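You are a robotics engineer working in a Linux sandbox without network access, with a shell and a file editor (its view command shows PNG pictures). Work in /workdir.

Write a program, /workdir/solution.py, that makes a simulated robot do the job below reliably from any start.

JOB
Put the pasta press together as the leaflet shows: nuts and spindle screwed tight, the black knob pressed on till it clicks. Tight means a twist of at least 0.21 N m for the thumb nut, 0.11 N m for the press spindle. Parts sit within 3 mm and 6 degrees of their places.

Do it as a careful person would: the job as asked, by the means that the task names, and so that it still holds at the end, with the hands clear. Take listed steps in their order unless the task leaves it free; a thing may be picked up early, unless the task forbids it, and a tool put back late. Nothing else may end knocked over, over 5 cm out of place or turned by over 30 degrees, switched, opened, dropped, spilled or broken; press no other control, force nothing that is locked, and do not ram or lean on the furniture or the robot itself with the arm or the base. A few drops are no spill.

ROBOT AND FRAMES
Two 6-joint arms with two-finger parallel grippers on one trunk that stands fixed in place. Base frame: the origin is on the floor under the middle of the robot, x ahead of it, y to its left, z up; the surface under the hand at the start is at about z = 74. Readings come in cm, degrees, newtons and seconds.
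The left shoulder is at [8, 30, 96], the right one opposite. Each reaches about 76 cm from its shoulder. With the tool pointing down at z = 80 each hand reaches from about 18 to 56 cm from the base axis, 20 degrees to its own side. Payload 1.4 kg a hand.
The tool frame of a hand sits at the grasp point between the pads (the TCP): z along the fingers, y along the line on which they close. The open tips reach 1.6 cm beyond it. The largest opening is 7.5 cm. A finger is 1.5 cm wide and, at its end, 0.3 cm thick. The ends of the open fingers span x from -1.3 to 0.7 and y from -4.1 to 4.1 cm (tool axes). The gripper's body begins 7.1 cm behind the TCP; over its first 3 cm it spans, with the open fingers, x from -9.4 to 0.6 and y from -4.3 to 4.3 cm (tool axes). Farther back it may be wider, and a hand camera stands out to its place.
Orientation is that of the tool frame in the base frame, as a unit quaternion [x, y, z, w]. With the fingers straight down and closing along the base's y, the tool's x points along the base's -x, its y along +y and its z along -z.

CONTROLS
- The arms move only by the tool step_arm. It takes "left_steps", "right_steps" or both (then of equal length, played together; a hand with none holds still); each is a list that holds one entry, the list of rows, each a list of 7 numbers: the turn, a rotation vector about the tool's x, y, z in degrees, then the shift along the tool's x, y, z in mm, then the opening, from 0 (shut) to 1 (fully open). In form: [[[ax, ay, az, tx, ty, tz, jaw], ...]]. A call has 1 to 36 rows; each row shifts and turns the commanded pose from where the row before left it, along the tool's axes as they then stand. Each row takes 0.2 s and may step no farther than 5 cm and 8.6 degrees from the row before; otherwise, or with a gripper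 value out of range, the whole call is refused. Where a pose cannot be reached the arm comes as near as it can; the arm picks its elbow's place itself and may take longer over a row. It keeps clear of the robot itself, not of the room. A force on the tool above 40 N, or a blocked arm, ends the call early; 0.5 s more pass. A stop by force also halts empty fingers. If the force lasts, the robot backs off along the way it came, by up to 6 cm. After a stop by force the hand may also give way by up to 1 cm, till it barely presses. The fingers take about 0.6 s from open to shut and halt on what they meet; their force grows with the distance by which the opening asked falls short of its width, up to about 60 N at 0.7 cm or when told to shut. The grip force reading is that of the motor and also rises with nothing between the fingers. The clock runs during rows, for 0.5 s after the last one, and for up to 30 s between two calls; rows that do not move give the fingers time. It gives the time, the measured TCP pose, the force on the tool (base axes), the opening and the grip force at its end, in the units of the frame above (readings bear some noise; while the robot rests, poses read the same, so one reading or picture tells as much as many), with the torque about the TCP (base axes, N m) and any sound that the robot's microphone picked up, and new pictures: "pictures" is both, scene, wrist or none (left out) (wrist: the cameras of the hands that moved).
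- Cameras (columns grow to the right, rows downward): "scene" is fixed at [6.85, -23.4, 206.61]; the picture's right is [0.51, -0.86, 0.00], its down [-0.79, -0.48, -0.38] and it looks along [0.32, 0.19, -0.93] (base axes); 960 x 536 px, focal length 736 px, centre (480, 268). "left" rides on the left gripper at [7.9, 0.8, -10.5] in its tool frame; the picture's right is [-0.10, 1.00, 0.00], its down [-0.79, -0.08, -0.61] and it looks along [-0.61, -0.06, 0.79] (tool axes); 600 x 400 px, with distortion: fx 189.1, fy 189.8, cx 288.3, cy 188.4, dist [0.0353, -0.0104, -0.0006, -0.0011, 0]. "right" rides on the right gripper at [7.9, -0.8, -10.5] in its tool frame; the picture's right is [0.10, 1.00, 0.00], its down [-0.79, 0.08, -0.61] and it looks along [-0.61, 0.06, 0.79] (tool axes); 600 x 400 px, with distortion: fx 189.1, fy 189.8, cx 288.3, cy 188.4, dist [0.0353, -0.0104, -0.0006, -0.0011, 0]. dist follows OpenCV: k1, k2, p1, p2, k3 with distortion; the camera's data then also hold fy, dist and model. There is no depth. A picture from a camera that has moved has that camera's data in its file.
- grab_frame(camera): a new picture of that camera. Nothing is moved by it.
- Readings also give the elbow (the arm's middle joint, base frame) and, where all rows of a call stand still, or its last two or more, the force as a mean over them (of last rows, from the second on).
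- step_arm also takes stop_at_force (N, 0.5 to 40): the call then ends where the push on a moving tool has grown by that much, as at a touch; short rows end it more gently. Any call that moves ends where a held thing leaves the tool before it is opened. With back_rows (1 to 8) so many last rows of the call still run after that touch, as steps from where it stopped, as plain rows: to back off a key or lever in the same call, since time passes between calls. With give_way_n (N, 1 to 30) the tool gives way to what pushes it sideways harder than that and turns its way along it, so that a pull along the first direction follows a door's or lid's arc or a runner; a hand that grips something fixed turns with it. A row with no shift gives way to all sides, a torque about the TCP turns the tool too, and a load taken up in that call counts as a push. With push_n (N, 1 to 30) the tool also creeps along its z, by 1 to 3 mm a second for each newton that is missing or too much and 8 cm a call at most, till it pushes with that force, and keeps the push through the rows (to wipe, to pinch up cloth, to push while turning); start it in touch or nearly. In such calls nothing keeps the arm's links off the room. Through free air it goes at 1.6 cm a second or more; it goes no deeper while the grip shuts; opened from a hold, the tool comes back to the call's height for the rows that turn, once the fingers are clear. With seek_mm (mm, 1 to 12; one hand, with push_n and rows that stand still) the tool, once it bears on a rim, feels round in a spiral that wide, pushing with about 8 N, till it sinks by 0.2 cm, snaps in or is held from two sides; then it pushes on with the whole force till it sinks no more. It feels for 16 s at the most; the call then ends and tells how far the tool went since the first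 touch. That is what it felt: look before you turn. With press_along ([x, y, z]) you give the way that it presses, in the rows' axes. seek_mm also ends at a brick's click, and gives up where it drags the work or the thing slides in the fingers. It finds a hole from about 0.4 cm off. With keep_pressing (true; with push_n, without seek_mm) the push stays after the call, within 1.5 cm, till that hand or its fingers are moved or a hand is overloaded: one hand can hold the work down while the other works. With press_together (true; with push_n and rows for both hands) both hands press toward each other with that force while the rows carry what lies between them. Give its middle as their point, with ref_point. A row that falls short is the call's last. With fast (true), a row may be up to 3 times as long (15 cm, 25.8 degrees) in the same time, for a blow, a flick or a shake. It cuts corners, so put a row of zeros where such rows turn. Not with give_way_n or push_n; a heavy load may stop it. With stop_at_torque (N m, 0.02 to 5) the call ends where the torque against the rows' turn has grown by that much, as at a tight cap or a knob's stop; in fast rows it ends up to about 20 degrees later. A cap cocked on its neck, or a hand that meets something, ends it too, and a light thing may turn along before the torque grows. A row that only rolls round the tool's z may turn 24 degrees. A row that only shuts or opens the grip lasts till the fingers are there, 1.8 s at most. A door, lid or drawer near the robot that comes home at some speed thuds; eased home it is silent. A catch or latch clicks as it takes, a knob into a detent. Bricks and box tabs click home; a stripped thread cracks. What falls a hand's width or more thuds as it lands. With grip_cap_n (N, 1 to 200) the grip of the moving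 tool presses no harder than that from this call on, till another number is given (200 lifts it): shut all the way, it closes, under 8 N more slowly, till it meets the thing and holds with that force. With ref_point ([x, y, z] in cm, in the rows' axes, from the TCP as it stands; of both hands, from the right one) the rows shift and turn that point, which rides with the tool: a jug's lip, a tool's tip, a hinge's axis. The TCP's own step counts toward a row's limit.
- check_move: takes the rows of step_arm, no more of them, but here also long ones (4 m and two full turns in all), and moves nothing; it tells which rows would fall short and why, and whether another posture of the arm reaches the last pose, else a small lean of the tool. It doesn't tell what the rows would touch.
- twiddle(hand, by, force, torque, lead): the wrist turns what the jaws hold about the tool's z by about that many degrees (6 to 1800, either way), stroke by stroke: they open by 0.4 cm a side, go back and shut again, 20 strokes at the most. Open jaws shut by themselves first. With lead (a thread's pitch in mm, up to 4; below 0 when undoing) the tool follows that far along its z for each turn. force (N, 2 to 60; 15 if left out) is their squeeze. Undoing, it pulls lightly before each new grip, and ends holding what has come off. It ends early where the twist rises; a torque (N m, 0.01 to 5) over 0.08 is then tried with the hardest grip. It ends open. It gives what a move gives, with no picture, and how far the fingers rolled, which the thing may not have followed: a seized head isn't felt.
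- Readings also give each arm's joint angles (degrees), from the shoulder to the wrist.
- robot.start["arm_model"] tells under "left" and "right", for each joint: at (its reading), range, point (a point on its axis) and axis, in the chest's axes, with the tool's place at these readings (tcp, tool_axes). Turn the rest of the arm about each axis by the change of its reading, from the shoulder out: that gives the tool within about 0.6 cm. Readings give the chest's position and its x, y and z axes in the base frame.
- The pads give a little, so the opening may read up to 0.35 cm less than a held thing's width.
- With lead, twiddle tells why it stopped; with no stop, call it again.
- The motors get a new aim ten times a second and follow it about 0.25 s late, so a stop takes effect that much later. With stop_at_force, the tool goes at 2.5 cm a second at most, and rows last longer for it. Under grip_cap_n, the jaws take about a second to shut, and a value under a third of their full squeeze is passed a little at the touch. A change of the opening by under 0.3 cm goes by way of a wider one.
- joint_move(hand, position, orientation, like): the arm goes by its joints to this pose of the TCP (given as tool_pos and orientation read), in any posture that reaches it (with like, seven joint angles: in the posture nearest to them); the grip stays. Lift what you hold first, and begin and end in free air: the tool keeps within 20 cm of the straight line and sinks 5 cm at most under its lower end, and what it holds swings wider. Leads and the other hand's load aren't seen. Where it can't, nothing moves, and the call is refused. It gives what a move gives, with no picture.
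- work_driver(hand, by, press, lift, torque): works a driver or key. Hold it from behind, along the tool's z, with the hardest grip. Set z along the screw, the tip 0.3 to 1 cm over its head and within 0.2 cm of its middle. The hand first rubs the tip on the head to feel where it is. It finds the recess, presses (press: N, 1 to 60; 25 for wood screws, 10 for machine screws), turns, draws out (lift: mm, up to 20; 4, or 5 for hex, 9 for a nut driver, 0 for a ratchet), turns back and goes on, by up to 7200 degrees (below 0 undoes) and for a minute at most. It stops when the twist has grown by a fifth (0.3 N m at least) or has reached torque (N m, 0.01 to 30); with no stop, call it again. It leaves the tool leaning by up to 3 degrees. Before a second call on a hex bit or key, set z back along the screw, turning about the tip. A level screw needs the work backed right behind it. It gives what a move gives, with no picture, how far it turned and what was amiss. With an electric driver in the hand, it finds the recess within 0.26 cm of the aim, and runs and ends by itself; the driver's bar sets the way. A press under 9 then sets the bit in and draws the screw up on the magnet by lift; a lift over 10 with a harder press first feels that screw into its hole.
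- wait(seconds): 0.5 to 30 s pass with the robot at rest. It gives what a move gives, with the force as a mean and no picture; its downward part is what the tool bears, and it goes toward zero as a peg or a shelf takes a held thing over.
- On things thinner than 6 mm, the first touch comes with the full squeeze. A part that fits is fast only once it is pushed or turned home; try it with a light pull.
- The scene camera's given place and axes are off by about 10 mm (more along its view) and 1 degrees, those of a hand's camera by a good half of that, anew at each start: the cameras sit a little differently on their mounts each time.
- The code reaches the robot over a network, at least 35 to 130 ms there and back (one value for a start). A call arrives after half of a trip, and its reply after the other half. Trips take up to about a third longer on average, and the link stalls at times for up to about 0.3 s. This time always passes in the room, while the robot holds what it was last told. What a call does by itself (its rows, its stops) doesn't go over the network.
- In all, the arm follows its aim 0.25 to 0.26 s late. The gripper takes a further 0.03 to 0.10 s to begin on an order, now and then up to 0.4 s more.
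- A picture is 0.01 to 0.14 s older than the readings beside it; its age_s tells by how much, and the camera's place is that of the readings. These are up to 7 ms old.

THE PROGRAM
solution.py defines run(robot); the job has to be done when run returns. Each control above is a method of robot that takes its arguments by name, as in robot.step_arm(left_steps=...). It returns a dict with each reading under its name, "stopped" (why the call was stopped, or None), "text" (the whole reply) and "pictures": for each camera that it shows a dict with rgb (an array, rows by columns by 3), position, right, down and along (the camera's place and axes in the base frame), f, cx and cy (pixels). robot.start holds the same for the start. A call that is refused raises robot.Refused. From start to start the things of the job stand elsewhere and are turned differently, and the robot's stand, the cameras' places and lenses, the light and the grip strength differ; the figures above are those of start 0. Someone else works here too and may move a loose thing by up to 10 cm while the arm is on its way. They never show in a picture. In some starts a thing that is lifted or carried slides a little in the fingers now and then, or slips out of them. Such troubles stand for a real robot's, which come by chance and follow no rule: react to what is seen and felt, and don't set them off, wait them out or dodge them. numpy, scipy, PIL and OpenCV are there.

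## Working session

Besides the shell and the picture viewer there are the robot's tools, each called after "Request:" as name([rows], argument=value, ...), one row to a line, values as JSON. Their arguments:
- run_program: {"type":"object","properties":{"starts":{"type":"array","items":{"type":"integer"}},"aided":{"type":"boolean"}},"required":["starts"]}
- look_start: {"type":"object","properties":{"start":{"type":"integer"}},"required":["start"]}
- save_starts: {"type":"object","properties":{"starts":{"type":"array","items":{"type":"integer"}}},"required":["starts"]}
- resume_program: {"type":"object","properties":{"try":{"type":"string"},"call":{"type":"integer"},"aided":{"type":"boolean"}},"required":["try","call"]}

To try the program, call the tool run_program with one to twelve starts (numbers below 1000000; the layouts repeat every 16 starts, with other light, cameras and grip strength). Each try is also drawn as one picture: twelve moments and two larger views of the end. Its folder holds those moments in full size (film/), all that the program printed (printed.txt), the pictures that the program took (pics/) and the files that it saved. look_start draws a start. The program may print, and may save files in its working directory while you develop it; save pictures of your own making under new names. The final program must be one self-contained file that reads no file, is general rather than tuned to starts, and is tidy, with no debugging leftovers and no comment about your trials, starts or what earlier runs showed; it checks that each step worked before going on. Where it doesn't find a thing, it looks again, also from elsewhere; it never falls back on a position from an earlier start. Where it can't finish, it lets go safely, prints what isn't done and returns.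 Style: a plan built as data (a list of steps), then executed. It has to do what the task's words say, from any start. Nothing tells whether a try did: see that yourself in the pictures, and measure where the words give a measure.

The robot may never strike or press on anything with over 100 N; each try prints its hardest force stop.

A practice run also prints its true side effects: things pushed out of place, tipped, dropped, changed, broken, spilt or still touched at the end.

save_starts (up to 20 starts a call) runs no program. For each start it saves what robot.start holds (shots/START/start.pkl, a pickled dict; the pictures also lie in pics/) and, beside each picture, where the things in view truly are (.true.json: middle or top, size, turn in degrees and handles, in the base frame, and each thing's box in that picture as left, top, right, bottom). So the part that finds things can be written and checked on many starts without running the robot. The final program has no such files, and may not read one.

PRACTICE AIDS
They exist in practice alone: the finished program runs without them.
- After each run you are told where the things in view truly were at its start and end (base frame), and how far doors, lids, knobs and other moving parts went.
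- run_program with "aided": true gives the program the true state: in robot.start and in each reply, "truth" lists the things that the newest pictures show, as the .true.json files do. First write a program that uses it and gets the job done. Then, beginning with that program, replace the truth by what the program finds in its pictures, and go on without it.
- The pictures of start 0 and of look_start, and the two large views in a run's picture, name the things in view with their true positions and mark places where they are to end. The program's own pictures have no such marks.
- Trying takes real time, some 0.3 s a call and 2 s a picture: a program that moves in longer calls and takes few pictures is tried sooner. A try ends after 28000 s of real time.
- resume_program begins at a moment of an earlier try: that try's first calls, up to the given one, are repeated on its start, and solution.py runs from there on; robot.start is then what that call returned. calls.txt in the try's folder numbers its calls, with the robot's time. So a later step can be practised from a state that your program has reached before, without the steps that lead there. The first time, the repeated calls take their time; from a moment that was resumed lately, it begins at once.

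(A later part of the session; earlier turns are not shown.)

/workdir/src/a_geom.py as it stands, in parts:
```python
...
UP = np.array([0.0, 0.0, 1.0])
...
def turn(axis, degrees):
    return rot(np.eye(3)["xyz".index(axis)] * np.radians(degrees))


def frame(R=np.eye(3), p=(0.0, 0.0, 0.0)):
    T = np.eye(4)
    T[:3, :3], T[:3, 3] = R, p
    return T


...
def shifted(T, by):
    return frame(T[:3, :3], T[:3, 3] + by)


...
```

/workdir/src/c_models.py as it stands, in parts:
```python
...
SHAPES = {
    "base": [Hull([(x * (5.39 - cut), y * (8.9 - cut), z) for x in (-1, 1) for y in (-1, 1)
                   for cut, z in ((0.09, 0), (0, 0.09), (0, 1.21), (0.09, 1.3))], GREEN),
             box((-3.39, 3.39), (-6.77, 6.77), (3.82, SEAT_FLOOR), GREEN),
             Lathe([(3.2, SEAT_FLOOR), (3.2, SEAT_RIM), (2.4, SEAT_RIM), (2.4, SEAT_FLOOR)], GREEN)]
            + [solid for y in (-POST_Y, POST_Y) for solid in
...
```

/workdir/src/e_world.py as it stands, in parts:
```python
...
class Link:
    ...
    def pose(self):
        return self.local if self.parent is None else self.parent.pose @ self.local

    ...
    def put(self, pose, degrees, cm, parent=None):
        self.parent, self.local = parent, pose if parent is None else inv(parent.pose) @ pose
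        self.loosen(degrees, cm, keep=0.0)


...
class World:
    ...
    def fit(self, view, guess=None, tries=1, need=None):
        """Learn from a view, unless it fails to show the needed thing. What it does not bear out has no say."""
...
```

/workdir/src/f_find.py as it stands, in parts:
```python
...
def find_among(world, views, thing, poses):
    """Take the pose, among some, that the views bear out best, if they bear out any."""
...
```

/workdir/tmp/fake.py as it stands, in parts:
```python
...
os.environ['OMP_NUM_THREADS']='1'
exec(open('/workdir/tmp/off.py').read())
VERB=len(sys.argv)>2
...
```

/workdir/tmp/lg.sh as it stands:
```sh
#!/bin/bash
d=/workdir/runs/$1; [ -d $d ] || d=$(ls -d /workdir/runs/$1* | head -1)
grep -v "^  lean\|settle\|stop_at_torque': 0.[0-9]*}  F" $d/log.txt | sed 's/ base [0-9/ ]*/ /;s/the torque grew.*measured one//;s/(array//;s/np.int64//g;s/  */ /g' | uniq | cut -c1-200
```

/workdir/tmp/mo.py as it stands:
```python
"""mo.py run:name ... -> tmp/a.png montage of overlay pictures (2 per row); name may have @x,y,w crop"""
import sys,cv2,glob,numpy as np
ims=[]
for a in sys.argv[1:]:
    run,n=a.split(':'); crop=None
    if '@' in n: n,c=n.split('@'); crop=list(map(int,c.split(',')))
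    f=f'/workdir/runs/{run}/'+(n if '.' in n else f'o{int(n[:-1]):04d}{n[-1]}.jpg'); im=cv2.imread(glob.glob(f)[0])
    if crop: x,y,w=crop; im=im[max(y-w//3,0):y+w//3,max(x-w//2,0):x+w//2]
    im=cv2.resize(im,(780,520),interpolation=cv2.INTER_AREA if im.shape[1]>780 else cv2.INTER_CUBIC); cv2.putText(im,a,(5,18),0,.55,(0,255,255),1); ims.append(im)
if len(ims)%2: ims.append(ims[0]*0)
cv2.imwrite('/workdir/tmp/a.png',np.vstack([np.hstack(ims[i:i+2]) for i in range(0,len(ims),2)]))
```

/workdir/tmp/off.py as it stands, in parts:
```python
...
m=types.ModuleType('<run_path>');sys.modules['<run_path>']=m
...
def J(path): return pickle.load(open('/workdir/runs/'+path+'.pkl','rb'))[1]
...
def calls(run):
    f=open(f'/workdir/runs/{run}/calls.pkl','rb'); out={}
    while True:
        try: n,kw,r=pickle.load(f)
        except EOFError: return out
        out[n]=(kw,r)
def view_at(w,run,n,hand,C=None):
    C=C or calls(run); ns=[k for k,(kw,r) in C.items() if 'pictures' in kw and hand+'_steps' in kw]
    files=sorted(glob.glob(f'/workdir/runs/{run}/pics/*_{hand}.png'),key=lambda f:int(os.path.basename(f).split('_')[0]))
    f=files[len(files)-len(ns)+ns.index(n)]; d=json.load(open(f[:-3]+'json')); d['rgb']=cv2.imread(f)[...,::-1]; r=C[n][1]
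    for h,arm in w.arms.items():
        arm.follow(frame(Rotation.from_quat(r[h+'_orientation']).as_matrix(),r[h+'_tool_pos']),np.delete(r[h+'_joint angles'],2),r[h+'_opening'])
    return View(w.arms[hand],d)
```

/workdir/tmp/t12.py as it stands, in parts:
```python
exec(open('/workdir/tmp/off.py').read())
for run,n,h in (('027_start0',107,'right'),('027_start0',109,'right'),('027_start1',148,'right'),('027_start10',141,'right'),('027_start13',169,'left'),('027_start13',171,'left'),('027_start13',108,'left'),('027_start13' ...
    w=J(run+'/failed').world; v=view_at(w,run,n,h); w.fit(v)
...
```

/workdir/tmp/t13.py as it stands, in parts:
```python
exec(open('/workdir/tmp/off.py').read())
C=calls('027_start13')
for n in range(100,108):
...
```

```bash
cd /workdir; sed -i 's/s\/np.int64\/\/g/s\/np.int64\\|np.float64\/\/g/' tmp/lg.sh; for s in 32 33 34 36 38 39 40 41 42 43 45 46; do echo "-- $s"; tmp/lg.sh 028_start$s | grep -m1 -B4 "^ seen" | grep -v enter; done; python tmp/mo.py $(for s in 34 36 38 45; do n=$(tmp/lg.sh 028_start$s | grep -m1 -B1 "^ among" | head -1 | sed 's/ #\([0-9]*\).*/\1/'); h=r; [ $s = 45 ] && h=l; echo 028_start$s:$n$h; done)
```

```text
-- 32
 #40 look die [-0.11 0.02 5.43] [-5.5 -0.9] 16/23 29/39 true [-0.2 0. 4.8] 10 -25.0
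 #47 look die [-0.05 -0.02 4.88] [-0.6 0.7] 44/57 4/8 true [-0.1 0. 5. ] 0 -25.0
 among [((5.0), (0.72)), ((5.6), (0.81)), ((6.2), (0.63)), ((6.8), (0.3)), ((5.4), (0.78))]
 seen True [-0.1 -0.16 5.17] [-3.48 2.11]
-- 33
 #39 look die [-0.06 -0.01 5.62] [-8.9 0.7] 16/24 34/43 true [-0.3 0. 5.1] 11 -35.0
 #41 look die [-0.03 -0.03 5.34] [-8.6 1.2] 13/23 33/42 true [-0.2 0. 4.8] 10 -35.0
 #48 look die [ 0.02 -0. 4.91] [-2.3 -0.4] 51/69 5/7 true [0. 0. 5.] 0 -34.0
 among [((5.0), (0.75)), ((5.6), (0.74)), ((6.2), (0.55)), ((6.8), (0.31)), ((5.3), (0.75))]
 seen True [0.06 0. 4.85] [-3.71 0.32]
-- 34
 #42 look die [-0.08 -0.03 5.64] [-9.1 0.6] 22/28 35/42 true [-0.2 0. 5. ] 11 -31.0
 #44 look die [-0.05 -0.05 5.43] [-9.1 0.4] 18/26 31/39 true [-0.2 0. 4.8] 11 -31.0
 #51 look die [-0.03 -0.03 4.84] [-0.2 0.2] 49/56 0/1 true [-0.1 0. 5. ] 0 -30.0
 among [((5.0), (0.83)), ((5.6), (0.91)), ((6.2), (0.62)), ((6.8), (0.38)), ((5.4), (0.93))]
 seen True [ 0.05 -0.22 5.21] [-10.96 1.1 ]
-- 36
 #38 look die [-0.06 -0.01 5.47] [-7.7 0.5] 15/25 32/38 true [-0.2 0. 4.8] 11 -40.0
 #45 look die [-0.05 -0.07 5.07] [-0.5 -1.8] 38/58 1/2 true [-0.1 0.1 5. ] 0 -39.0
 among [((5.0), (0.66)), ((5.6), (0.74)), ((6.2), (0.55)), ((6.8), (0.25)), ((5.5), (0.62))]
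 seen True [-0.15 -0.09 5.31] [ 0.69 -3.8 ]
-- 38
 #38 look die [-0.08 0.01 5.7 ] [-7.5 0.3] 18/24 42/46 true [-0.2 0. 5.1] 11 -29.0
 #40 look die [-0.07 -0.01 5.47] [-6.9 0.5] 14/20 37/42 true [-0.2 0. 4.8] 10 -29.0
 #47 look die [-0.02 0.03 4.88] [-1.1 0.7] 46/63 6/8 true [-0.1 0. 5. ] 0 -28.0
 among [((5.0), (0.74)), ((5.6), (0.63)), ((6.2), (0.58)), ((6.8), (0.21)), ((5.5), (0.78))]
 seen True [ 0.08 -0.18 5.35] [-12.61 0.52]
-- 39
 #38 look die [-0.13 -0.03 5.47] [-7. -1.2] 16/25 28/38 true [-0.2 0. 4.9] 11 -66.0
 #45 look die [-0.03 -0.05 4.96] [ 0.1 -1.1] 39/58 0/3 true [-0.1 0. 5. ] 0 -66.0
 among [((5.0), (0.62)), ((5.6), (0.69)), ((6.2), (0.55)), ((6.8), (0.16)), ((5.4), (0.66))]
 seen True [-0.11 -0.13 5.21] [-0.11 -2.71]
-- 40
 #39 look die [-0.06 -0.05 5.56] [-8.9 0.3] 18/24 33/47 true [-0.2 0. 5. ] 10 -65.0
 #46 look die [-0.01 0.03 4.84] [-0.2 -0.3] 52/66 4/5 true [-0.1 0. 5. ] 0 -64.0
 among [((5.0), (0.73)), ((5.6), (0.81)), ((6.2), (0.58)), ((6.8), (0.34)), ((5.4), (0.89))]
 seen True [ 0.09 -0.19 5.24] [-12.5 0.22]
-- 41
 #43 look die [-0. 0.03 5.52] [-9.7 0.2] 20/26 32/44 true [-0.2 0. 4.9] 11 -59.0
 #50 look die [-0.05 -0.02 4.9 ] [-0.7 0.6] 48/62 6/10 true [-0.1 0. 5. ] 0 -58.0
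 among [((5.0), (0.73)), ((5.6), (0.74)), ((6.2), (0.54)), ((6.8), (0.19)), ((5.4), (0.83))]
 seen True [ 0.08 -0.18 5.21] [-11.83 0.26]
-- 42
 #44 look die [-0.1 -0.04 5.45] [-7.6 0.1] 13/25 29/37 true [-0.2 0. 5.1] 10 -93.0
 #51 look die [-0.03 0.02 4.92] [-1. -0.2] 46/64 0/0 true [-0.1 0. 5. ] 0 -94.0
 among [((5.0), (0.75)), ((5.6), (0.62)), ((6.2), (0.54)), ((6.8), (0.38)), ((5.3), (0.73))]
 seen True [-0.03 0.05 4.87] [-0.28 -0.69]
-- 43
 #40 look die [-0.06 -0.02 5.57] [-7.2 0.4] 17/23 34/41 true [-0.2 0. 4.9] 11 -64.0
 #47 look die [-0.06 -0.04 4.88] [-0.4 0.3] 44/57 1/4 true [-0.1 0. 5. ] 0 -64.0
 among [((5.0), (0.75)), ((5.6), (0.66)), ((6.2), (0.61)), ((6.8), (0.32)), ((5.5), (0.9))]
 seen True [ 0.02 -0.22 5.23] [-10.38 0.56]
-- 45
 #63 look die [-0.06 -0.05 5.6 ] [-8.2 0.1] 16/24 35/37 true [-0.3 0. 5. ] 11 -86.0
 #71 look die [-0.08 0.09 5.03] [1.7 2.9] 5/9 42/60 true [0. 0. 5.] 0 -86.0
 among [((5.0), (0.61)), ((5.6), (0.68)), ((6.2), (0.58)), ((6.8), (0.16)), ((5.5), (0.71))]
 seen True [0.03 0.22 5.28] [-9.92 1.63]
-- 46
 #38 look die [-0.08 0. 5.44] [-9.1 0.3] 20/23 31/40 true [-0.2 0. 4.9] 11 -23.0
 #46 look die [-0.03 0.04 4.78] [1.3 0.1] 50/65 0/0 true [-0.1 0. 5. ] 0 -22.0
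 among [((5.0), (0.84)), ((5.6), (0.69)), ((6.2), (0.46)), ((6.8), (0.25)), ((5.3), (0.84))]
 seen True [ 0.07 -0.2 5.19] [-11.51 1.08]
```

View /workdir/tmp/a.png

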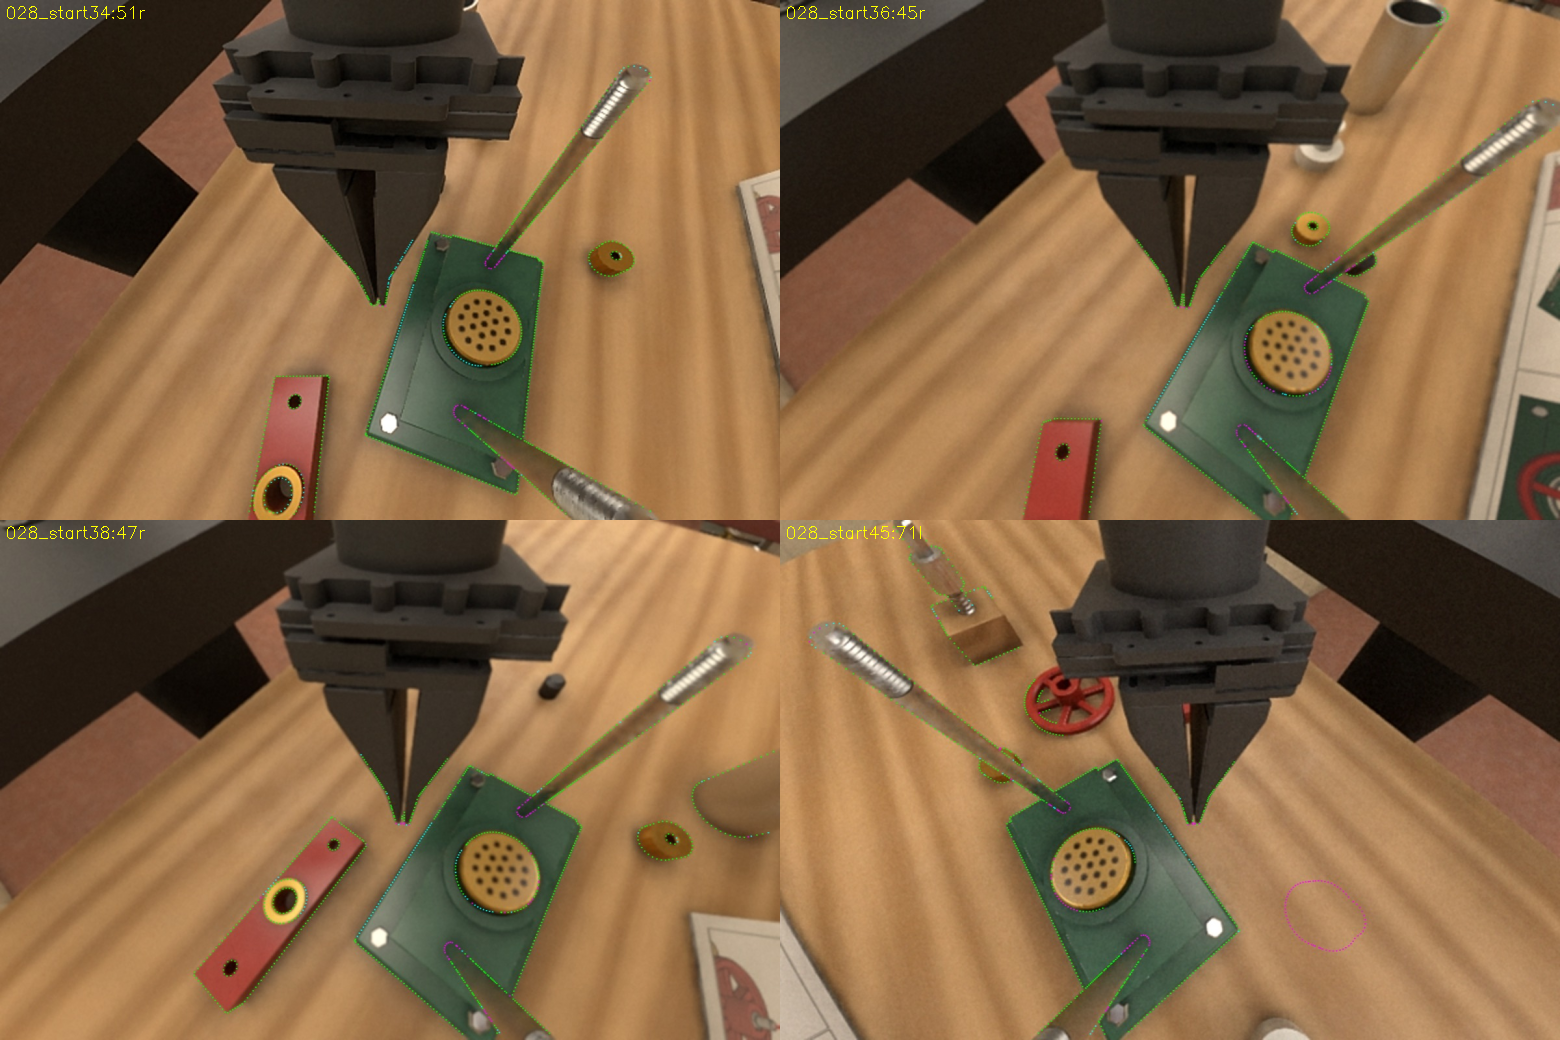

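```bash
cd /workdir && cat > tmp/t15.py <<'EOF'
exec(open('/workdir/tmp/off.py').read())
for g in (0.2,0.3):
  m.GRAZING=g
  for run,n in (('027_start1',57),('027_start10',69),('027_start13',52),('027_start0',40)):
    w=J(run+'/s2').world; C=calls(run)
    for t in w.things.values(): t.solids=SHAPES[t.kind]
    th=w.things['die']; seat=frame(p=(0,0,4.97)); th.put(seat,2,.15)
    vs=[view_at(w,run,n,h,C) for h in ('right','left')]
    for v in vs: w.fit(v)
    find_among(w,vs,th,[seat,shifted(seat,.6*UP),frame(turn('y',-8),(-.08,0,5.45))])
    print(run,th.pose[:3,3],np.degrees(th.pose[:2,2]),[v.support[th] for v in vs])
EOF
export OMP_NUM_THREADS=1; python tmp/t15.py | sed 's/np.int64\|np.float64//g'; for s in 33 43; do tmp/lg.sh 028_start$s | sed -n '/== 2/,$p' | grep "==\|among\|seen\|disc" | sed 's/[()]//g'; done
```

```text
  among [((5.0), (0.58)), ((5.6), (0.59)), ((5.4), (0.62))]
027_start1 [0.28 0.   5.41] [-7.55 -1.11] [((21), (44)), ((38), (45))]
  among [((5.0), (0.68)), ((5.6), (0.59)), ((5.4), (0.49))]
027_start10 [-0.03  0.02  5.11] [2.64 0.26] [((16), (35)), ((32), (43))]
  among [((5.0), (0.63)), ((5.6), (0.56)), ((5.4), (0.4))]
027_start13 [-0.08 -0.01  5.03] [3.16 0.34] [((17), (28)), ((28), (44))]
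  among [((5.0), (0.45)), ((5.6), (0.5)), ((5.4), (0.44))]
027_start0 [0.1  0.03 5.19] [-1.66  0.12] [((18), (46)), ((27), (46))]
  among [((5.0), (0.68)), ((5.6), (0.75)), ((5.4), (0.76))]
027_start1 [ 0.29 -0.01  5.37] [-6.78 -0.66] [((16), (20)), ((36), (47))]
  among [((5.0), (0.84)), ((5.6), (0.82)), ((5.4), (0.68))]
027_start10 [-0.04  0.03  5.11] [2.66 0.2 ] [((11), (14)), ((32), (43))]
  among [((5.0), (0.66)), ((5.6), (0.65)), ((5.4), (0.6))]
027_start13 [-0.09  0.02  5.11] [2.11 0.1 ] [((10), (14)), ((31), (41))]
  among [((5.0), (0.67)), ((5.6), (0.54)), ((5.4), (0.57))]
027_start0 [-0.06  0.02  5.05] [ 1.99 -0.02] [((6), (7)), ((25), (45))]
== 2 stand the barrel over the die
 among [5.7, 0.81, 6.3, 0.83, 6.9, 0.64, 7.5, 0.67, 5.6, 0.83]
 seen True [ 0.08 -0.09 5.69] [-0.03 -0.02]
== 3 put the piston in the barrel
 disc 1.3901103 1.2170348
== 4 slide the yoke over the posts
 among [14.2, 0.85, 14.8, 0.86, 15.4, 0.65, 16.0, 0.3, 16.6, 0.18, 17.2, 0.07, 17.8, 0.05, 14.3, 0.85]
 seen True [-0. -0.1 14.2] [-0.05 -0.07]
== 5 set the left nut on its post
 among [16.7, 0.79, 17.3, 0.79, 17.9, 0.21, 16.8, 0.81]
 seen True [ 0.02 5.2 16.81] [0.09 0.39]
== 6 run the left nut down
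== 7 set the right nut on its post
 among [16.7, 0.85, 17.3, 0.84, 17.9, 0.15, 16.8, 0.86]
 seen True [ 0.02 -5.21 16.69] [ 0.73 -0.63]
== 8 tighten the right nut
== 9 tighten the left nut
== 10 try the right nut again
== 11 set the spindle in the yoke
 among [12.6, 0.85, 13.2, 0.87, 13.8, 0.57, 14.4, 0.55, 15.0, 0.48, 15.6, 0.5, 16.2, 0.54, 16.8, 0.52, 12.6, 0.85]
 seen True [-0.05 -0.04 12.59] [-0.01 0.1 ]
== 12 tighten the spindle
== 13 put the wheel on the spindle
 among [19.0, 0.91, 19.6, 0.9, 20.2, 0.05, 20.8, 0.06, 21.4, 0.04, 22.0, 0.03, 22.6, 0.04, 19.0, 0.91]
 seen True [-0.07 -0.06 18.99] [-0.28 0.15]
== 14 press the knob on
 among [21.4, 0.93, 22.0, 0.93, 22.6, 0.36, 21.4, 0.94]
 seen True [-0.02 -0.06 21.41] [-1.44 0.47]
== 15 take the hands away
== 2 stand the barrel over the die
 among [5.7, 0.79, 6.3, 0.75, 6.9, 0.66, 7.5, 0.68, 5.6, 0.8]
 seen True [-0.03 0.02 5.68] [-0.05 -0.07]
== 3 put the piston in the barrel
 disc 1.4323711 1.2644197
== 4 slide the yoke over the posts
 among [14.2, 0.81, 14.8, 0.82, 15.4, 0.61, 16.0, 0.3, 16.6, 0.05, 17.2, 0.04, 17.8, 0.06, 14.1, 0.81]
 seen True [-0.06 -0.01 14.19] [-0.01 -0.02]
== 5 set the left nut on its post
 among [16.7, 0.82, 17.3, 0.79, 17.9, 0.16, 16.8, 0.83]
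 seen True [ 0.01 5.2 16.79] [0.65 0.57]
== 6 run the left nut down
== 7 set the right nut on its post
 among [16.7, 0.85, 17.3, 0.83, 17.9, 0.14, 16.7, 0.87]
 seen True [-0.01 -5.2 16.74] [ 0.07 -0.37]
== 8 tighten the right nut
== 9 tighten the left nut
== 10 try the right nut again
== 11 set the spindle in the yoke
 among [12.6, 0.89, 13.2, 0.9, 13.8, 0.56, 14.4, 0.57, 15.0, 0.53, 15.6, 0.55, 16.2, 0.59, 16.8, 0.62, 12.6, 0.9]
 seen True [-0.06 0.02 12.58] [-0.13 0.01]
== 12 tighten the spindle
== 13 put the wheel on the spindle
 among [19.0, 0.88, 19.6, 0.88, 20.2, 0.06, 20.8, 0.06, 21.4, 0.04, 22.0, 0.05, 22.6, 0.03, 19.0, 0.88]
 seen True [-0.07 0.01 19.01] [-0.4 -0.04]
== 14 press the knob on
 among [21.4, 0.86, 22.0, 0.84, 22.6, 0.31, 21.4, 0.87]
 seen True [-0.02 0.03 21.41] [-1.73 0.89]
== 15 take the hands away
```

```bash
cd /workdir && tmp/lg.sh 028_start40 | sed -n '/== 4/,/== 6/p' | sed 's/[()]//g' | cut -c1-150 | head -120
```

```text
== 4 slide the yoke over the posts
 grip 4.69 right 35 92.39 90
 #139 look yoke [-12.6 -21.27 0. ] [0. 0.] 2 231/259 true [-12.6 -21.3 0. ] 0 -87.0
 #141 look yoke [-12.62 -21.31 0. ] [0. 0.] 2 212/253 true [-12.6 -21.3 0. ] 0 -87.0
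 #143 look yoke [-12.61 -21.31 0. ] [0. 0.] 2 187/245 true [-12.6 -21.3 0. ] 0 -87.0
 #145 look yoke [-12.6 -21.32 0. ] [0. 0.] 3 193/243 true [-12.6 -21.3 0. ] 0 -87.0
 pick error [ 0.01 0.01 -0.13 0.21 -0.44 0.39]
 #149 look yoke [-12.65 -21.33 3.06] [ 0.3 -0. ] 2 167/235 true [-12.6 -21.3 3. ] 0 -87.0
 #151 {} stopped in row 8 right hand: the held thing left the tool; the commanded pose is now the measured one F [-0.1, 0.0, 0.5] M [-0.05, 0.03, 0.0]
TROUBLE the yoke slipped out of the fingers
 #156 look yoke [ -6.77 -10.02 14.83] [-2. -0.4] 1 0/0 0/0 true [-11.8 -18.9 0. ] 0 -84.0
 #159 look yoke [ -6.77 -10.02 14.83] [-2. -0.4] 1 0/0 0/0 true [-11.8 -18.9 0. ] 0 -84.0
 #162 look yoke [ -6.77 -10.02 14.83] [-2. -0.4] 1 0/0 0/0 true [-11.8 -18.9 0. ] 0 -84.0
 find yoke True [-11.8 -18.92 0. ] 0.56, [0.2, 0.15], 103, 109
 grip 4.62 right 40 95.59 90
 #166 look yoke [-11.82 -18.91 -0. ] [0. 0.] 6 208/255 true [-11.8 -18.9 0. ] 0 -84.0
 #168 look yoke [-11.85 -18.93 0. ] [-0. -0.] 6 196/241 true [-11.8 -18.9 0. ] 0 -84.0
 #170 look yoke [-11.86 -18.95 0. ] [-0. -0.] 6 156/213 true [-11.8 -18.9 0. ] 0 -84.0
 #172 look yoke [-11.86 -18.98 -0. ] [-0. -0.] 6 156/212 true [-11.8 -18.9 0. ] 0 -84.0
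 pick error [ 0.18 0.2 -0.16 0.29 -0.44 -0.18]
 #176 look yoke [-11.83 -18.94 3.04] [-0.1 0. ] 5 141/202 true [-11.8 -18.9 3. ] 0 -85.0
 #180 look yoke [ 0.27 0.01 19.12] [0.4 0.3] 0 113/137 141/204 true [ 0.3 0. 19.1] 1 -90.0
 #183 look yoke [ 0.07 -0.09 18.07] [0.2 0.3] 0 114/147 151/203 true [ 0.1 -0.1 18. ] 0 -90.0
 #187 look yoke [-0.01 0.07 18.22] [0.2 0. ] 0 115/148 143/202 true [ 0. 0.1 18.2] 0 -90.0
 enter [ 0.04 -0.08 17.08] [4.8, 1.3, -2.0]
 #189 look yoke [-0.05 0.04 16.99] [0. 0.1] 0 108/142 139/201 true [ 0. 0. 17.] 0 -90.0
 enter [-0.05 0.04 16.99] [3.1, 1.2, -1.7]
 #191 look yoke [ 0.04 0.03 14.34] [-0.4 -0.2] 0 112/128 99/153 true [ 0. 0. 14.4] 1 -90.0
 #195 look yoke [-0. -0.08 14.16] [ 0.3 -0.1] 0 135/147 153/192 true [ 0. -0.1 14.2] 0 -90.0
 among [14.2, 0.85, 14.8, 0.84, 15.4, 0.66, 16.0, 0.15, 16.6, 0.07, 17.2, 0.04, 17.8, 0.13, 14.2, 0.86]
 seen True [-0. -0.08 14.16] [ 0.28 -0.09]
SAVED s5 call 195 t 475.6
== 5 set the left nut on its post
 grip 2.54 left 35 -23.73 -34.19
 #200 look nut [ 9.73 11.43 0. ] [0. 0.] 68/73 true [ 9.7 11.4 0. ] 0 -122.0
 #202 look nut [ 9.75 11.44 0. ] [0. 0.] 70/75 true [ 9.7 11.4 0. ] 0 -122.0
 #204 look nut [ 9.74 11.44 0. ] [0. 0.] 64/74 true [ 9.7 11.4 0. ] 0 -122.0
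 #206 look nut [ 9.74 11.44 0. ] [0. 0.] 60/69 true [ 9.7 11.4 0. ] 0 -122.0
 pick error [ 0.05 -0.34 -0.03 -2.58 0.17 -2.28]
 #210 look nut [ 9.62 11.47 2.39] [0.8 0.5] 53/68 true [ 9.6 11.4 2.4] 0 -121.0
 SLID? [19, 31, 0, 77]
 #214 look nut [-0.22 4.87 18.9 ] [ 1.1 -14.2] 23/38 4/71 true [ 0.2 5.2 19.5] 1 -132.0
 SLID? [20, 40, 3, 44]
 #216 look nut [-0.09 4.76 18.73] [ 3.9 -3.9] 24/38 5/54 true [ 0.6 5.9 18.1] 14 -136.0
 SLID? [3, 32, 1, 55]
 #220 look nut [ 0.42 6.47 17.9 ] [ 27.7 -10.5] 16/36 48/56 true [ 0.7 6.5 17.2] 19 -137.0
 #224 look nut [ 0.4 5.2 18.17] [0. 0.] 7/31 32/53 true [ 0.3 5.3 17.2] 45 -130.0
 #228 look nut [ 0.06 5.2 18.19] [0.6 0.1] 2/30 35/56 true [ 0. 5.3 17.3] 45 -130.0
 enter [ 0.28 4.98 18.18] [0.8, 0.0, 1.9]
 enter [ 0.32 5.08 18.12] [-1.8, 1.8, 2.6]
 #234 look nut [ 0.28 4.92 18.13] [-1.3 1.1] 7/31 27/46 true [ 0.2 5. 17.2] 47 -130.0
 enter [ 0.28 4.92 18.13] [-2.2, 1.2, 5.4]
 #235 look nut [ 0.27 4.93 18.13] [-0.8 0.8] 8/27 30/50 true [ 0.2 5. 17.2] 47 -130.0
 SLID? [1, 28, 30, 50]
 #239 look nut [-0.18 5.44 18. ] [ 0.6 -0.6] 12/25 30/58 true [-0.2 5.5 17.1] 46 -130.0
 #243 look nut [ 0.05 5.23 17.98] [-10.9 8.3] 3/27 32/57 true [-0.1 5.3 17.2] 46 -130.0
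 enter [ 0.29 4.9 18.03] [-0.1, -0.3, 0.4]
 enter [ 0.44 5.02 17.92] [-1.3, 0.8, 3.5]
 #249 look nut [ 0.51 5.08 17.87] [-1.5 1.3] 3/23 38/58 true [ 0.6 5. 17.3] 35 -131.0
 enter [ 0.51 5.08 17.87] [0.2, 1.3, 4.5]
 #250 look nut [ 0.61 5.01 17.9 ] [-1.5 2.1] 14/27 36/58 true [ 0.6 5. 17.3] 35 -131.0
 #254 look nut [-0.08 5.22 17.87] [ 0. -0.3] 5/31 36/56 true [-0.1 5.2 17.3] 32 -131.0
 #258 look nut [-0.03 5.18 17.98] [ 0.3 -0.2] 7/28 34/56 true [-0.1 5.2 17.4] 32 -131.0
 enter [ 0.43 5.02 17.93] [-0.1, 1.3, 1.5]
 enter [ 0.4 4.92 17.92] [0.5, 0.5, 2.3]
 #264 look nut [-0.14 5.26 17.78] [-0.8 0.1] 5/27 37/52 true [-0.2 5.3 17.2] 33 -131.0
 enter [-0.14 5.26 17.78] [-4.3, 3.8, 7.1]
TROUBLE the left nut does not go in
 #270 look nut [ 0.15 4.77 19.16] [-0.4 -2.8] 17/31 28/59 true [-0.2 5. 18.7] 32 -132.0
 #274 look nut [ 0.22 5.36 18.1 ] [0.2 0.5] 4/27 30/51 true [-0.1 5.6 17.5] 33 -133.0
 #276 look nut [ 0.06 5.2 18.17] [-0.4 -0. ] 3/24 36/52 true [-0.2 5.4 17.6] 33 -133.0
 enter [ 0.01 5.18 17.65] [-1.7, 1.8, 2.4]
 enter [ 0.08 5.26 17.64] [-4.0, 3.4, 2.8]
 #282 look nut [-0.04 5.24 17.12] [-0.1 0.6] 2/24 33/48 true [-0.3 5.4 16.5] 33 -133.0
 enter [-0.04 5.24 17.12] [0.0, 0.2, 3.5]
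 #284 look nut [-0.06 5.26 17.12] [-0.5 0.9] 1/24 29/46 true [-0.3 5.4 16.5] 33 -133.0
 #286 look nut [-0.06 5.27 17.1 ] [-0.3 0.3] 3/25 28/47 true [-0.3 5.4 16.5] 33 -133.0
 #288 look nut [-0.07 5.27 17.08] [-0.5 0. ] 3/23 28/48 true [-0.3 5.4 16.5] 32 -133.0
 #290 look nut [-0.1 5.3 17.06] [-0.4 0.2] 5/23 29/51 true [-0.3 5.4 16.5] 32 -133.0
TROUBLE the left nut sticks on its way down
 #296 look nut [ 0.26 4.83 19.08] [ 0.1 -2.4] 14/35 28/58 true [-0.3 5.3 18.6] 32 -134.0
 SLID? [4, 31, 28, 56]
 #299 look nut [-0.19 5.65 18.07] [-0.3 0.8] 4/33 35/58 true [-0.4 5.8 17.5] 33 -135.0
 #303 look nut [-0.06 5.4 18.13] [-0.5 1. ] 10/24 37/59 true [-0.1 5.4 17.6] 33 -135.0
 #306 look nut [ 0.03 5.2 18.13] [0. 0.2] 7/22 40/57 true [ 0. 5.2 17.6] 32 -135.0
 enter [ 0.3 4.98 17.93] [0.3, 1.2, 1.4]
 enter [ 0.35 5.07 17.9 ] [-0.7, 0.5, 2.4]
 #312 look nut [-0.14 5.27 17.8 ] [-0.6 0.5] 4/26 38/57 true [-0.2 5.3 17.3] 31 -135.0
 enter [-0.14 5.27 17.8 ] [-5.7, 4.6, 6.4]
 #313 look nut [-0.14 5.28 17.8 ] [-0.7 0.6] 6/24 36/55 true [-0.1 5.3 17.3] 31 -135.0
 #315 look nut [-0.07 5.21 17.99] [ 0.1 -0.5] 7/22 41/57 true [ 0. 5.2 17.5] 30 -136.0
 #319 look nut [ 0.07 5.22 18.15] [0.1 0.1] 9/24 44/57 true [ 0.1 5.2 17.7] 30 -136.0
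 enter [ 0.37 5. 17.87] [-0.5, 0.4, 2.1]
 enter [ 0.37 4.99 17.82] [0.4, 2.0, 2.5]
 #325 look nut [-0.33 5.48 17.08] [ 0.6 -0.6] 7/22 26/57 true [-0.3 5.4 16.6] 29 -136.0
 enter [-0.33 5.48 17.08] [-4.7, 3.4, 6.5]
 #327 look nut [-0.35 5.5 17.14] [ 1.7 -1.1] 7/23 25/49 true [-0.2 5.4 16.6] 29 -137.0
 #329 look nut [-0.35 5.49 17.17] [ 2.6 -1.1] 5/22 42/51 true [-0.3 5.4 16.5] 30 -137.0
 #331 look nut [-0.24 5.39 17.16] [ 0.3 -0.6] 8/23 45/51 true [-0.3 5.4 16.5] 30 -137.0
 #333 look nut [-0.24 5.39 17.14] [-0.4 0.5] 7/24 42/49 true [-0.3 5.4 16.5] 29 -138.0
TROUBLE the left nut sticks on its way down
 #339 look nut [-0.06 5.28 18.93] [-3.4 3.4] 0/25 35/60 true [ 0. 5.3 18.4] 28 -138.0
 #341 look nut [ 0.16 5.25 18.14] [-0.1 -0.2] 10/24 37/57 true [ 0.1 5.3 17.7] 23 -138.0
 #343 look nut [-0.01 5.23 18.11] [-0.1 -0.1] 7/21 37/57 true [ 0. 5.2 17.7] 23 -138.0
 enter [ 0.3 5.09 17.95] [-0.4, -1.1, 1.5]
 enter [ 0.24 4.98 17.91] [-0.2, 1.5, 1.5]
 #349 look nut [-0.21 5.36 17.04] [-0.1 0. ] 8/23 30/54 true [-0.2 5.3 16.6] 22 -139.0
 enter [-0.21 5.36 17.04] [-1.7, 2.1, 4.3]
 #351 look nut [-0.22 5.37 17.06] [0. 0.4] 8/22 33/56 true [-0.2 5.3 16.6] 22 -139.0
 #353 look nut [-0.21 5.35 17. ] [-0.2 0.3] 8/22 32/54 true [-0.2 5.3 16.6] 19 -140.0
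 #355 look nut [-0.17 5.32 16.99] [ 0.5 -0.6] 8/20 32/54 true [-0.1 5.3 16.6] 19 -140.0
 #357 look nut [-0.18 5.35 16.99] [-0. 0.2] 7/24 32/54 true [-0.1 5.3 16.6] 19 -141.0
TROUBLE the left nut sticks on its way down
 SLID? [16, 31, 14, 52]
 #363 look nut [ 0.34 4.77 18.67] [ 1.8 -2.2] 20/35 0/61 true [ 0.1 5.3 18.8] 18 -141.0
 SLID? [2, 30, 0, 59]
 #365 look nut [ 0.02 5.54 18.86] [-16.2 14.7] 17/36 47/61 true [-0.2 5.8 18.1] 21 -142.0
 #369 look nut [ 0.05 5.32 18.11] [-0.4 0.4] 16/25 43/54 true [ 0.1 5.3 18.1] 1 -144.0
 #371 look nut [ 0. 5.19 18.2 ] [0. 0.2] 16/24 47/62 true [ 0. 5.2 18.1] 1 -144.0
 enter [ 0.02 5.19 16.99] [0.7, 0.0, 1.1]
```

```bash
cd /workdir && python tmp/mo.py 028_start40:210l@620,450,300 028_start40:214l@620,450,300 028_start40:228l@620,450,300 028_start40:228r;  tmp/lg.sh 028_start42 | sed -n '/== 11/,/== 12/p' | sed 's/[()]//g' | cut -c1-150 | head -60
```

```text
== 11 set the spindle in the yoke
 grip 2.02 right 30 -10.7 29.58
 #574 look spindle [ -1.53 -33.05 0.8 ] [-0. 0.] 80/94 true [ -1.5 -33. 0.8] 0 -90.0
 #576 look spindle [ -1.54 -33.06 0.8 ] [-0. 0.] 95/103 true [ -1.5 -33. 0.8] 0 -90.0
 #578 look spindle [ -1.54 -33.03 0.8 ] [-0. 0.] 105/116 true [ -1.5 -33. 0.8] 0 -90.0
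 #580 look spindle [ -1.54 -33.03 0.8 ] [-0. 0.] 106/119 true [ -1.5 -33. 0.8] 0 -90.0
 pick error [-0.14 -0.07 -0.07 -2.16 0.85 -0.77]
 #584 look spindle [ -1.42 -33.08 5.14] [-2.2 1.4] 103/128 true [ -1.5 -32.9 5.1] 1 -90.0
 #588 look spindle [ 0.47 0.16 17.52] [2.7 1.6] 38/65 66/116 true [ 0. -0.1 17.6] 3 -49.0
 #592 look spindle [ 0.06 -0.01 17.02] [-1. -0.3] 29/65 72/116 true [-0.7 -0.4 17.2] 0 -50.0
 enter [ 0.05 -0.03 16.14] [-2.1, -1.4, -1.3]
 enter [ 0.04 0.18 16.2 ] [1.5, 0.5, 0.7]
 #598 look spindle [-0.2 -0.07 16.28] [-0.4 -0.1] 25/62 53/103 true [-0.9 -0.5 16.4] 0 -50.0
 enter [-0.2 -0.07 16.28] [-1.2, -0.3, -0.1]
 #599 look spindle [-0.21 -0.06 16.29] [-0.4 -0.2] 27/61 57/103 true [-0.9 -0.5 16.4] 0 -50.0
 #601 look spindle [-0.07 0.02 16.73] [ 0. -0.4] 36/61 68/116 true [-0.7 -0.4 16.8] 1 -50.0
 #605 look spindle [-0.04 -0.16 16.74] [-0.2 0.3] 32/62 65/115 true [-0.6 -0.5 16.9] 1 -50.0
 #609 look spindle [-0.14 0.05 16.56] [-0.1 -0.4] 27/67 72/116 true [-0.6 -0.3 16.8] 1 -50.0
 #613 look spindle [ 0.11 0.01 16.74] [-0.9 -0.6] 42/64 76/114 true [-0.4 -0.3 16.9] 1 -50.0
 enter [ 0.04 0.05 16.1 ] [-1.7, -0.8, -1.3]
 enter [ 0.07 0.03 16.11] [0.3, 0.0, 0.7]
 #619 look spindle [-0.29 -0.24 16.2 ] [-0.7 -0.4] 19/50 85/109 true [-0.7 -0.5 16.4] 2 -50.0
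 enter [-0.29 -0.24 16.2 ] [-1.2, -1.6, -0.7]
 #620 look spindle [-0.27 -0.22 16.24] [-1.3 -0.8] 30/52 87/108 true [-0.7 -0.5 16.4] 2 -50.0
 #623 look spindle [-0.05 -0.04 16.75] [0.5 0.2] 32/58 84/116 true [-0.3 -0.2 16.8] 4 -50.0
 #626 look spindle [-0.05 -0.01 16.81] [0.4 0.4] 37/59 81/115 true [-0.3 -0.2 16.9] 3 -50.0
 enter [ 0.16 -0.04 16.22] [3.6, 1.9, 0.2]
 enter [ 0.08 0. 16.13] [1.8, -0.2, 3.1]
 #632 look spindle [-0.48 -0.33 16.19] [-0.3 0.5] 28/55 79/104 true [-0.9 -0.5 16.4] 3 -50.0
 enter [-0.48 -0.33 16.19] [0.3, -0.5, 0.6]
TROUBLE the spindle does not go in
 #638 look spindle [ 0.32 0.41 17.95] [-1. -0.7] 41/64 63/114 true [-0.5 -0.1 18. ] 3 -50.0
 #641 look spindle [ 0.16 -0.15 16.94] [0.2 0.3] 30/61 64/115 true [-0.6 -0.6 17. ] 4 -50.0
 #645 look spindle [ 0.01 0.01 16.88] [0.4 0.3] 32/60 58/113 true [-0.8 -0.4 17. ] 4 -50.0
 enter [ 0.07 0.04 16.22] [2.4, 0.6, 0.3]
 enter [ 0.08 0.05 16.13] [1.2, 0.3, 1.8]
 #651 look spindle [-0.21 -0.17 16.23] [-0.4 -0.1] 37/59 58/104 true [-1.1 -0.7 16.3] 3 -50.0
 enter [-0.21 -0.17 16.23] [-0.5, -0.7, 0.8]
 #652 look spindle [-0.16 -0.17 16.22] [-0.7 -0.1] 33/55 54/103 true [-1.1 -0.7 16.3] 3 -50.0
 #654 look spindle [-0.09 -0.09 16.61] [-0.4 0.1] 29/64 57/107 true [-0.9 -0.6 16.7] 4 -50.0
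 #657 look spindle [ 0.02 -0.04 16.97] [0.4 0.1] 32/63 60/111 true [-0.8 -0.5 17. ] 4 -50.0
 enter [ 0.11 0.09 16.23] [1.6, 0.6, 0.3]
 enter [ 0.18 -0.1 16.12] [-4.8, -0.6, -1.6]
 #663 look spindle [-0.22 -0.34 16.21] [0.1 0.6] 34/57 55/104 true [-1.2 -0.9 16.3] 4 -50.0
 enter [-0.22 -0.34 16.21] [0.6, 0.4, 2.7]
 #664 look spindle [-0.2 -0.34 16.23] [-0.1 0.5] 30/56 55/103 true [-1.2 -0.9 16.3] 4 -50.0
 #668 look spindle [ 0.15 -0.04 16.83] [-1. -0.1] 29/64 57/110 true [-0.9 -0.6 16.9] 3 -50.0
 #672 look spindle [ 0.05 -0.04 17.16] [-0.7 -0.1] 38/67 67/112 true [-0.9 -0.6 17.2] 4 -50.0
 #676 look spindle [-0.06 -0.03 16.85] [0.1 0.2] 31/62 65/114 true [-1. -0.5 16.8] 5 -50.0
 enter [ 0.04 -0.11 16.27] [2.0, 1.9, 0.7]
 enter [-0.01 0.01 16.19] [0.4, -0.3, 3.5]
 #682 look spindle [-0.3 -0.13 16.31] [-1. -0.3] 29/63 58/104 true [-1.2 -0.7 16.3] 4 -50.0
 enter [-0.3 -0.13 16.31] [1.5, 0.2, 2.2]
TROUBLE the spindle does not go in
 #688 look spindle [-0.05 0.43 17.7 ] [-0.9 -2.1] 29/63 66/113 true [-1. -0.4 17.7] 6 -49.0
 #691 look spindle [-0.04 -0.13 16.91] [0.8 0.4] 33/63 61/115 true [-0.8 -0.7 16.9] 7 -50.0
 #695 look spindle [-0.1 -0.09 16.88] [0.7 0.4] 29/58 69/120 true [-0.9 -0.7 16.9] 7 -50.0
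 #699 look spindle [ 0.08 -0.03 16.83] [-0.5 0.1] 29/59 58/114 true [-0.7 -0.6 16.9] 6 -50.0
 enter [ 0.2 -0.17 16.21] [-0.7, -0.8, -1.2]
 enter [ 0.07 0.03 16.13] [-2.8, -0.9, 0.4]
```

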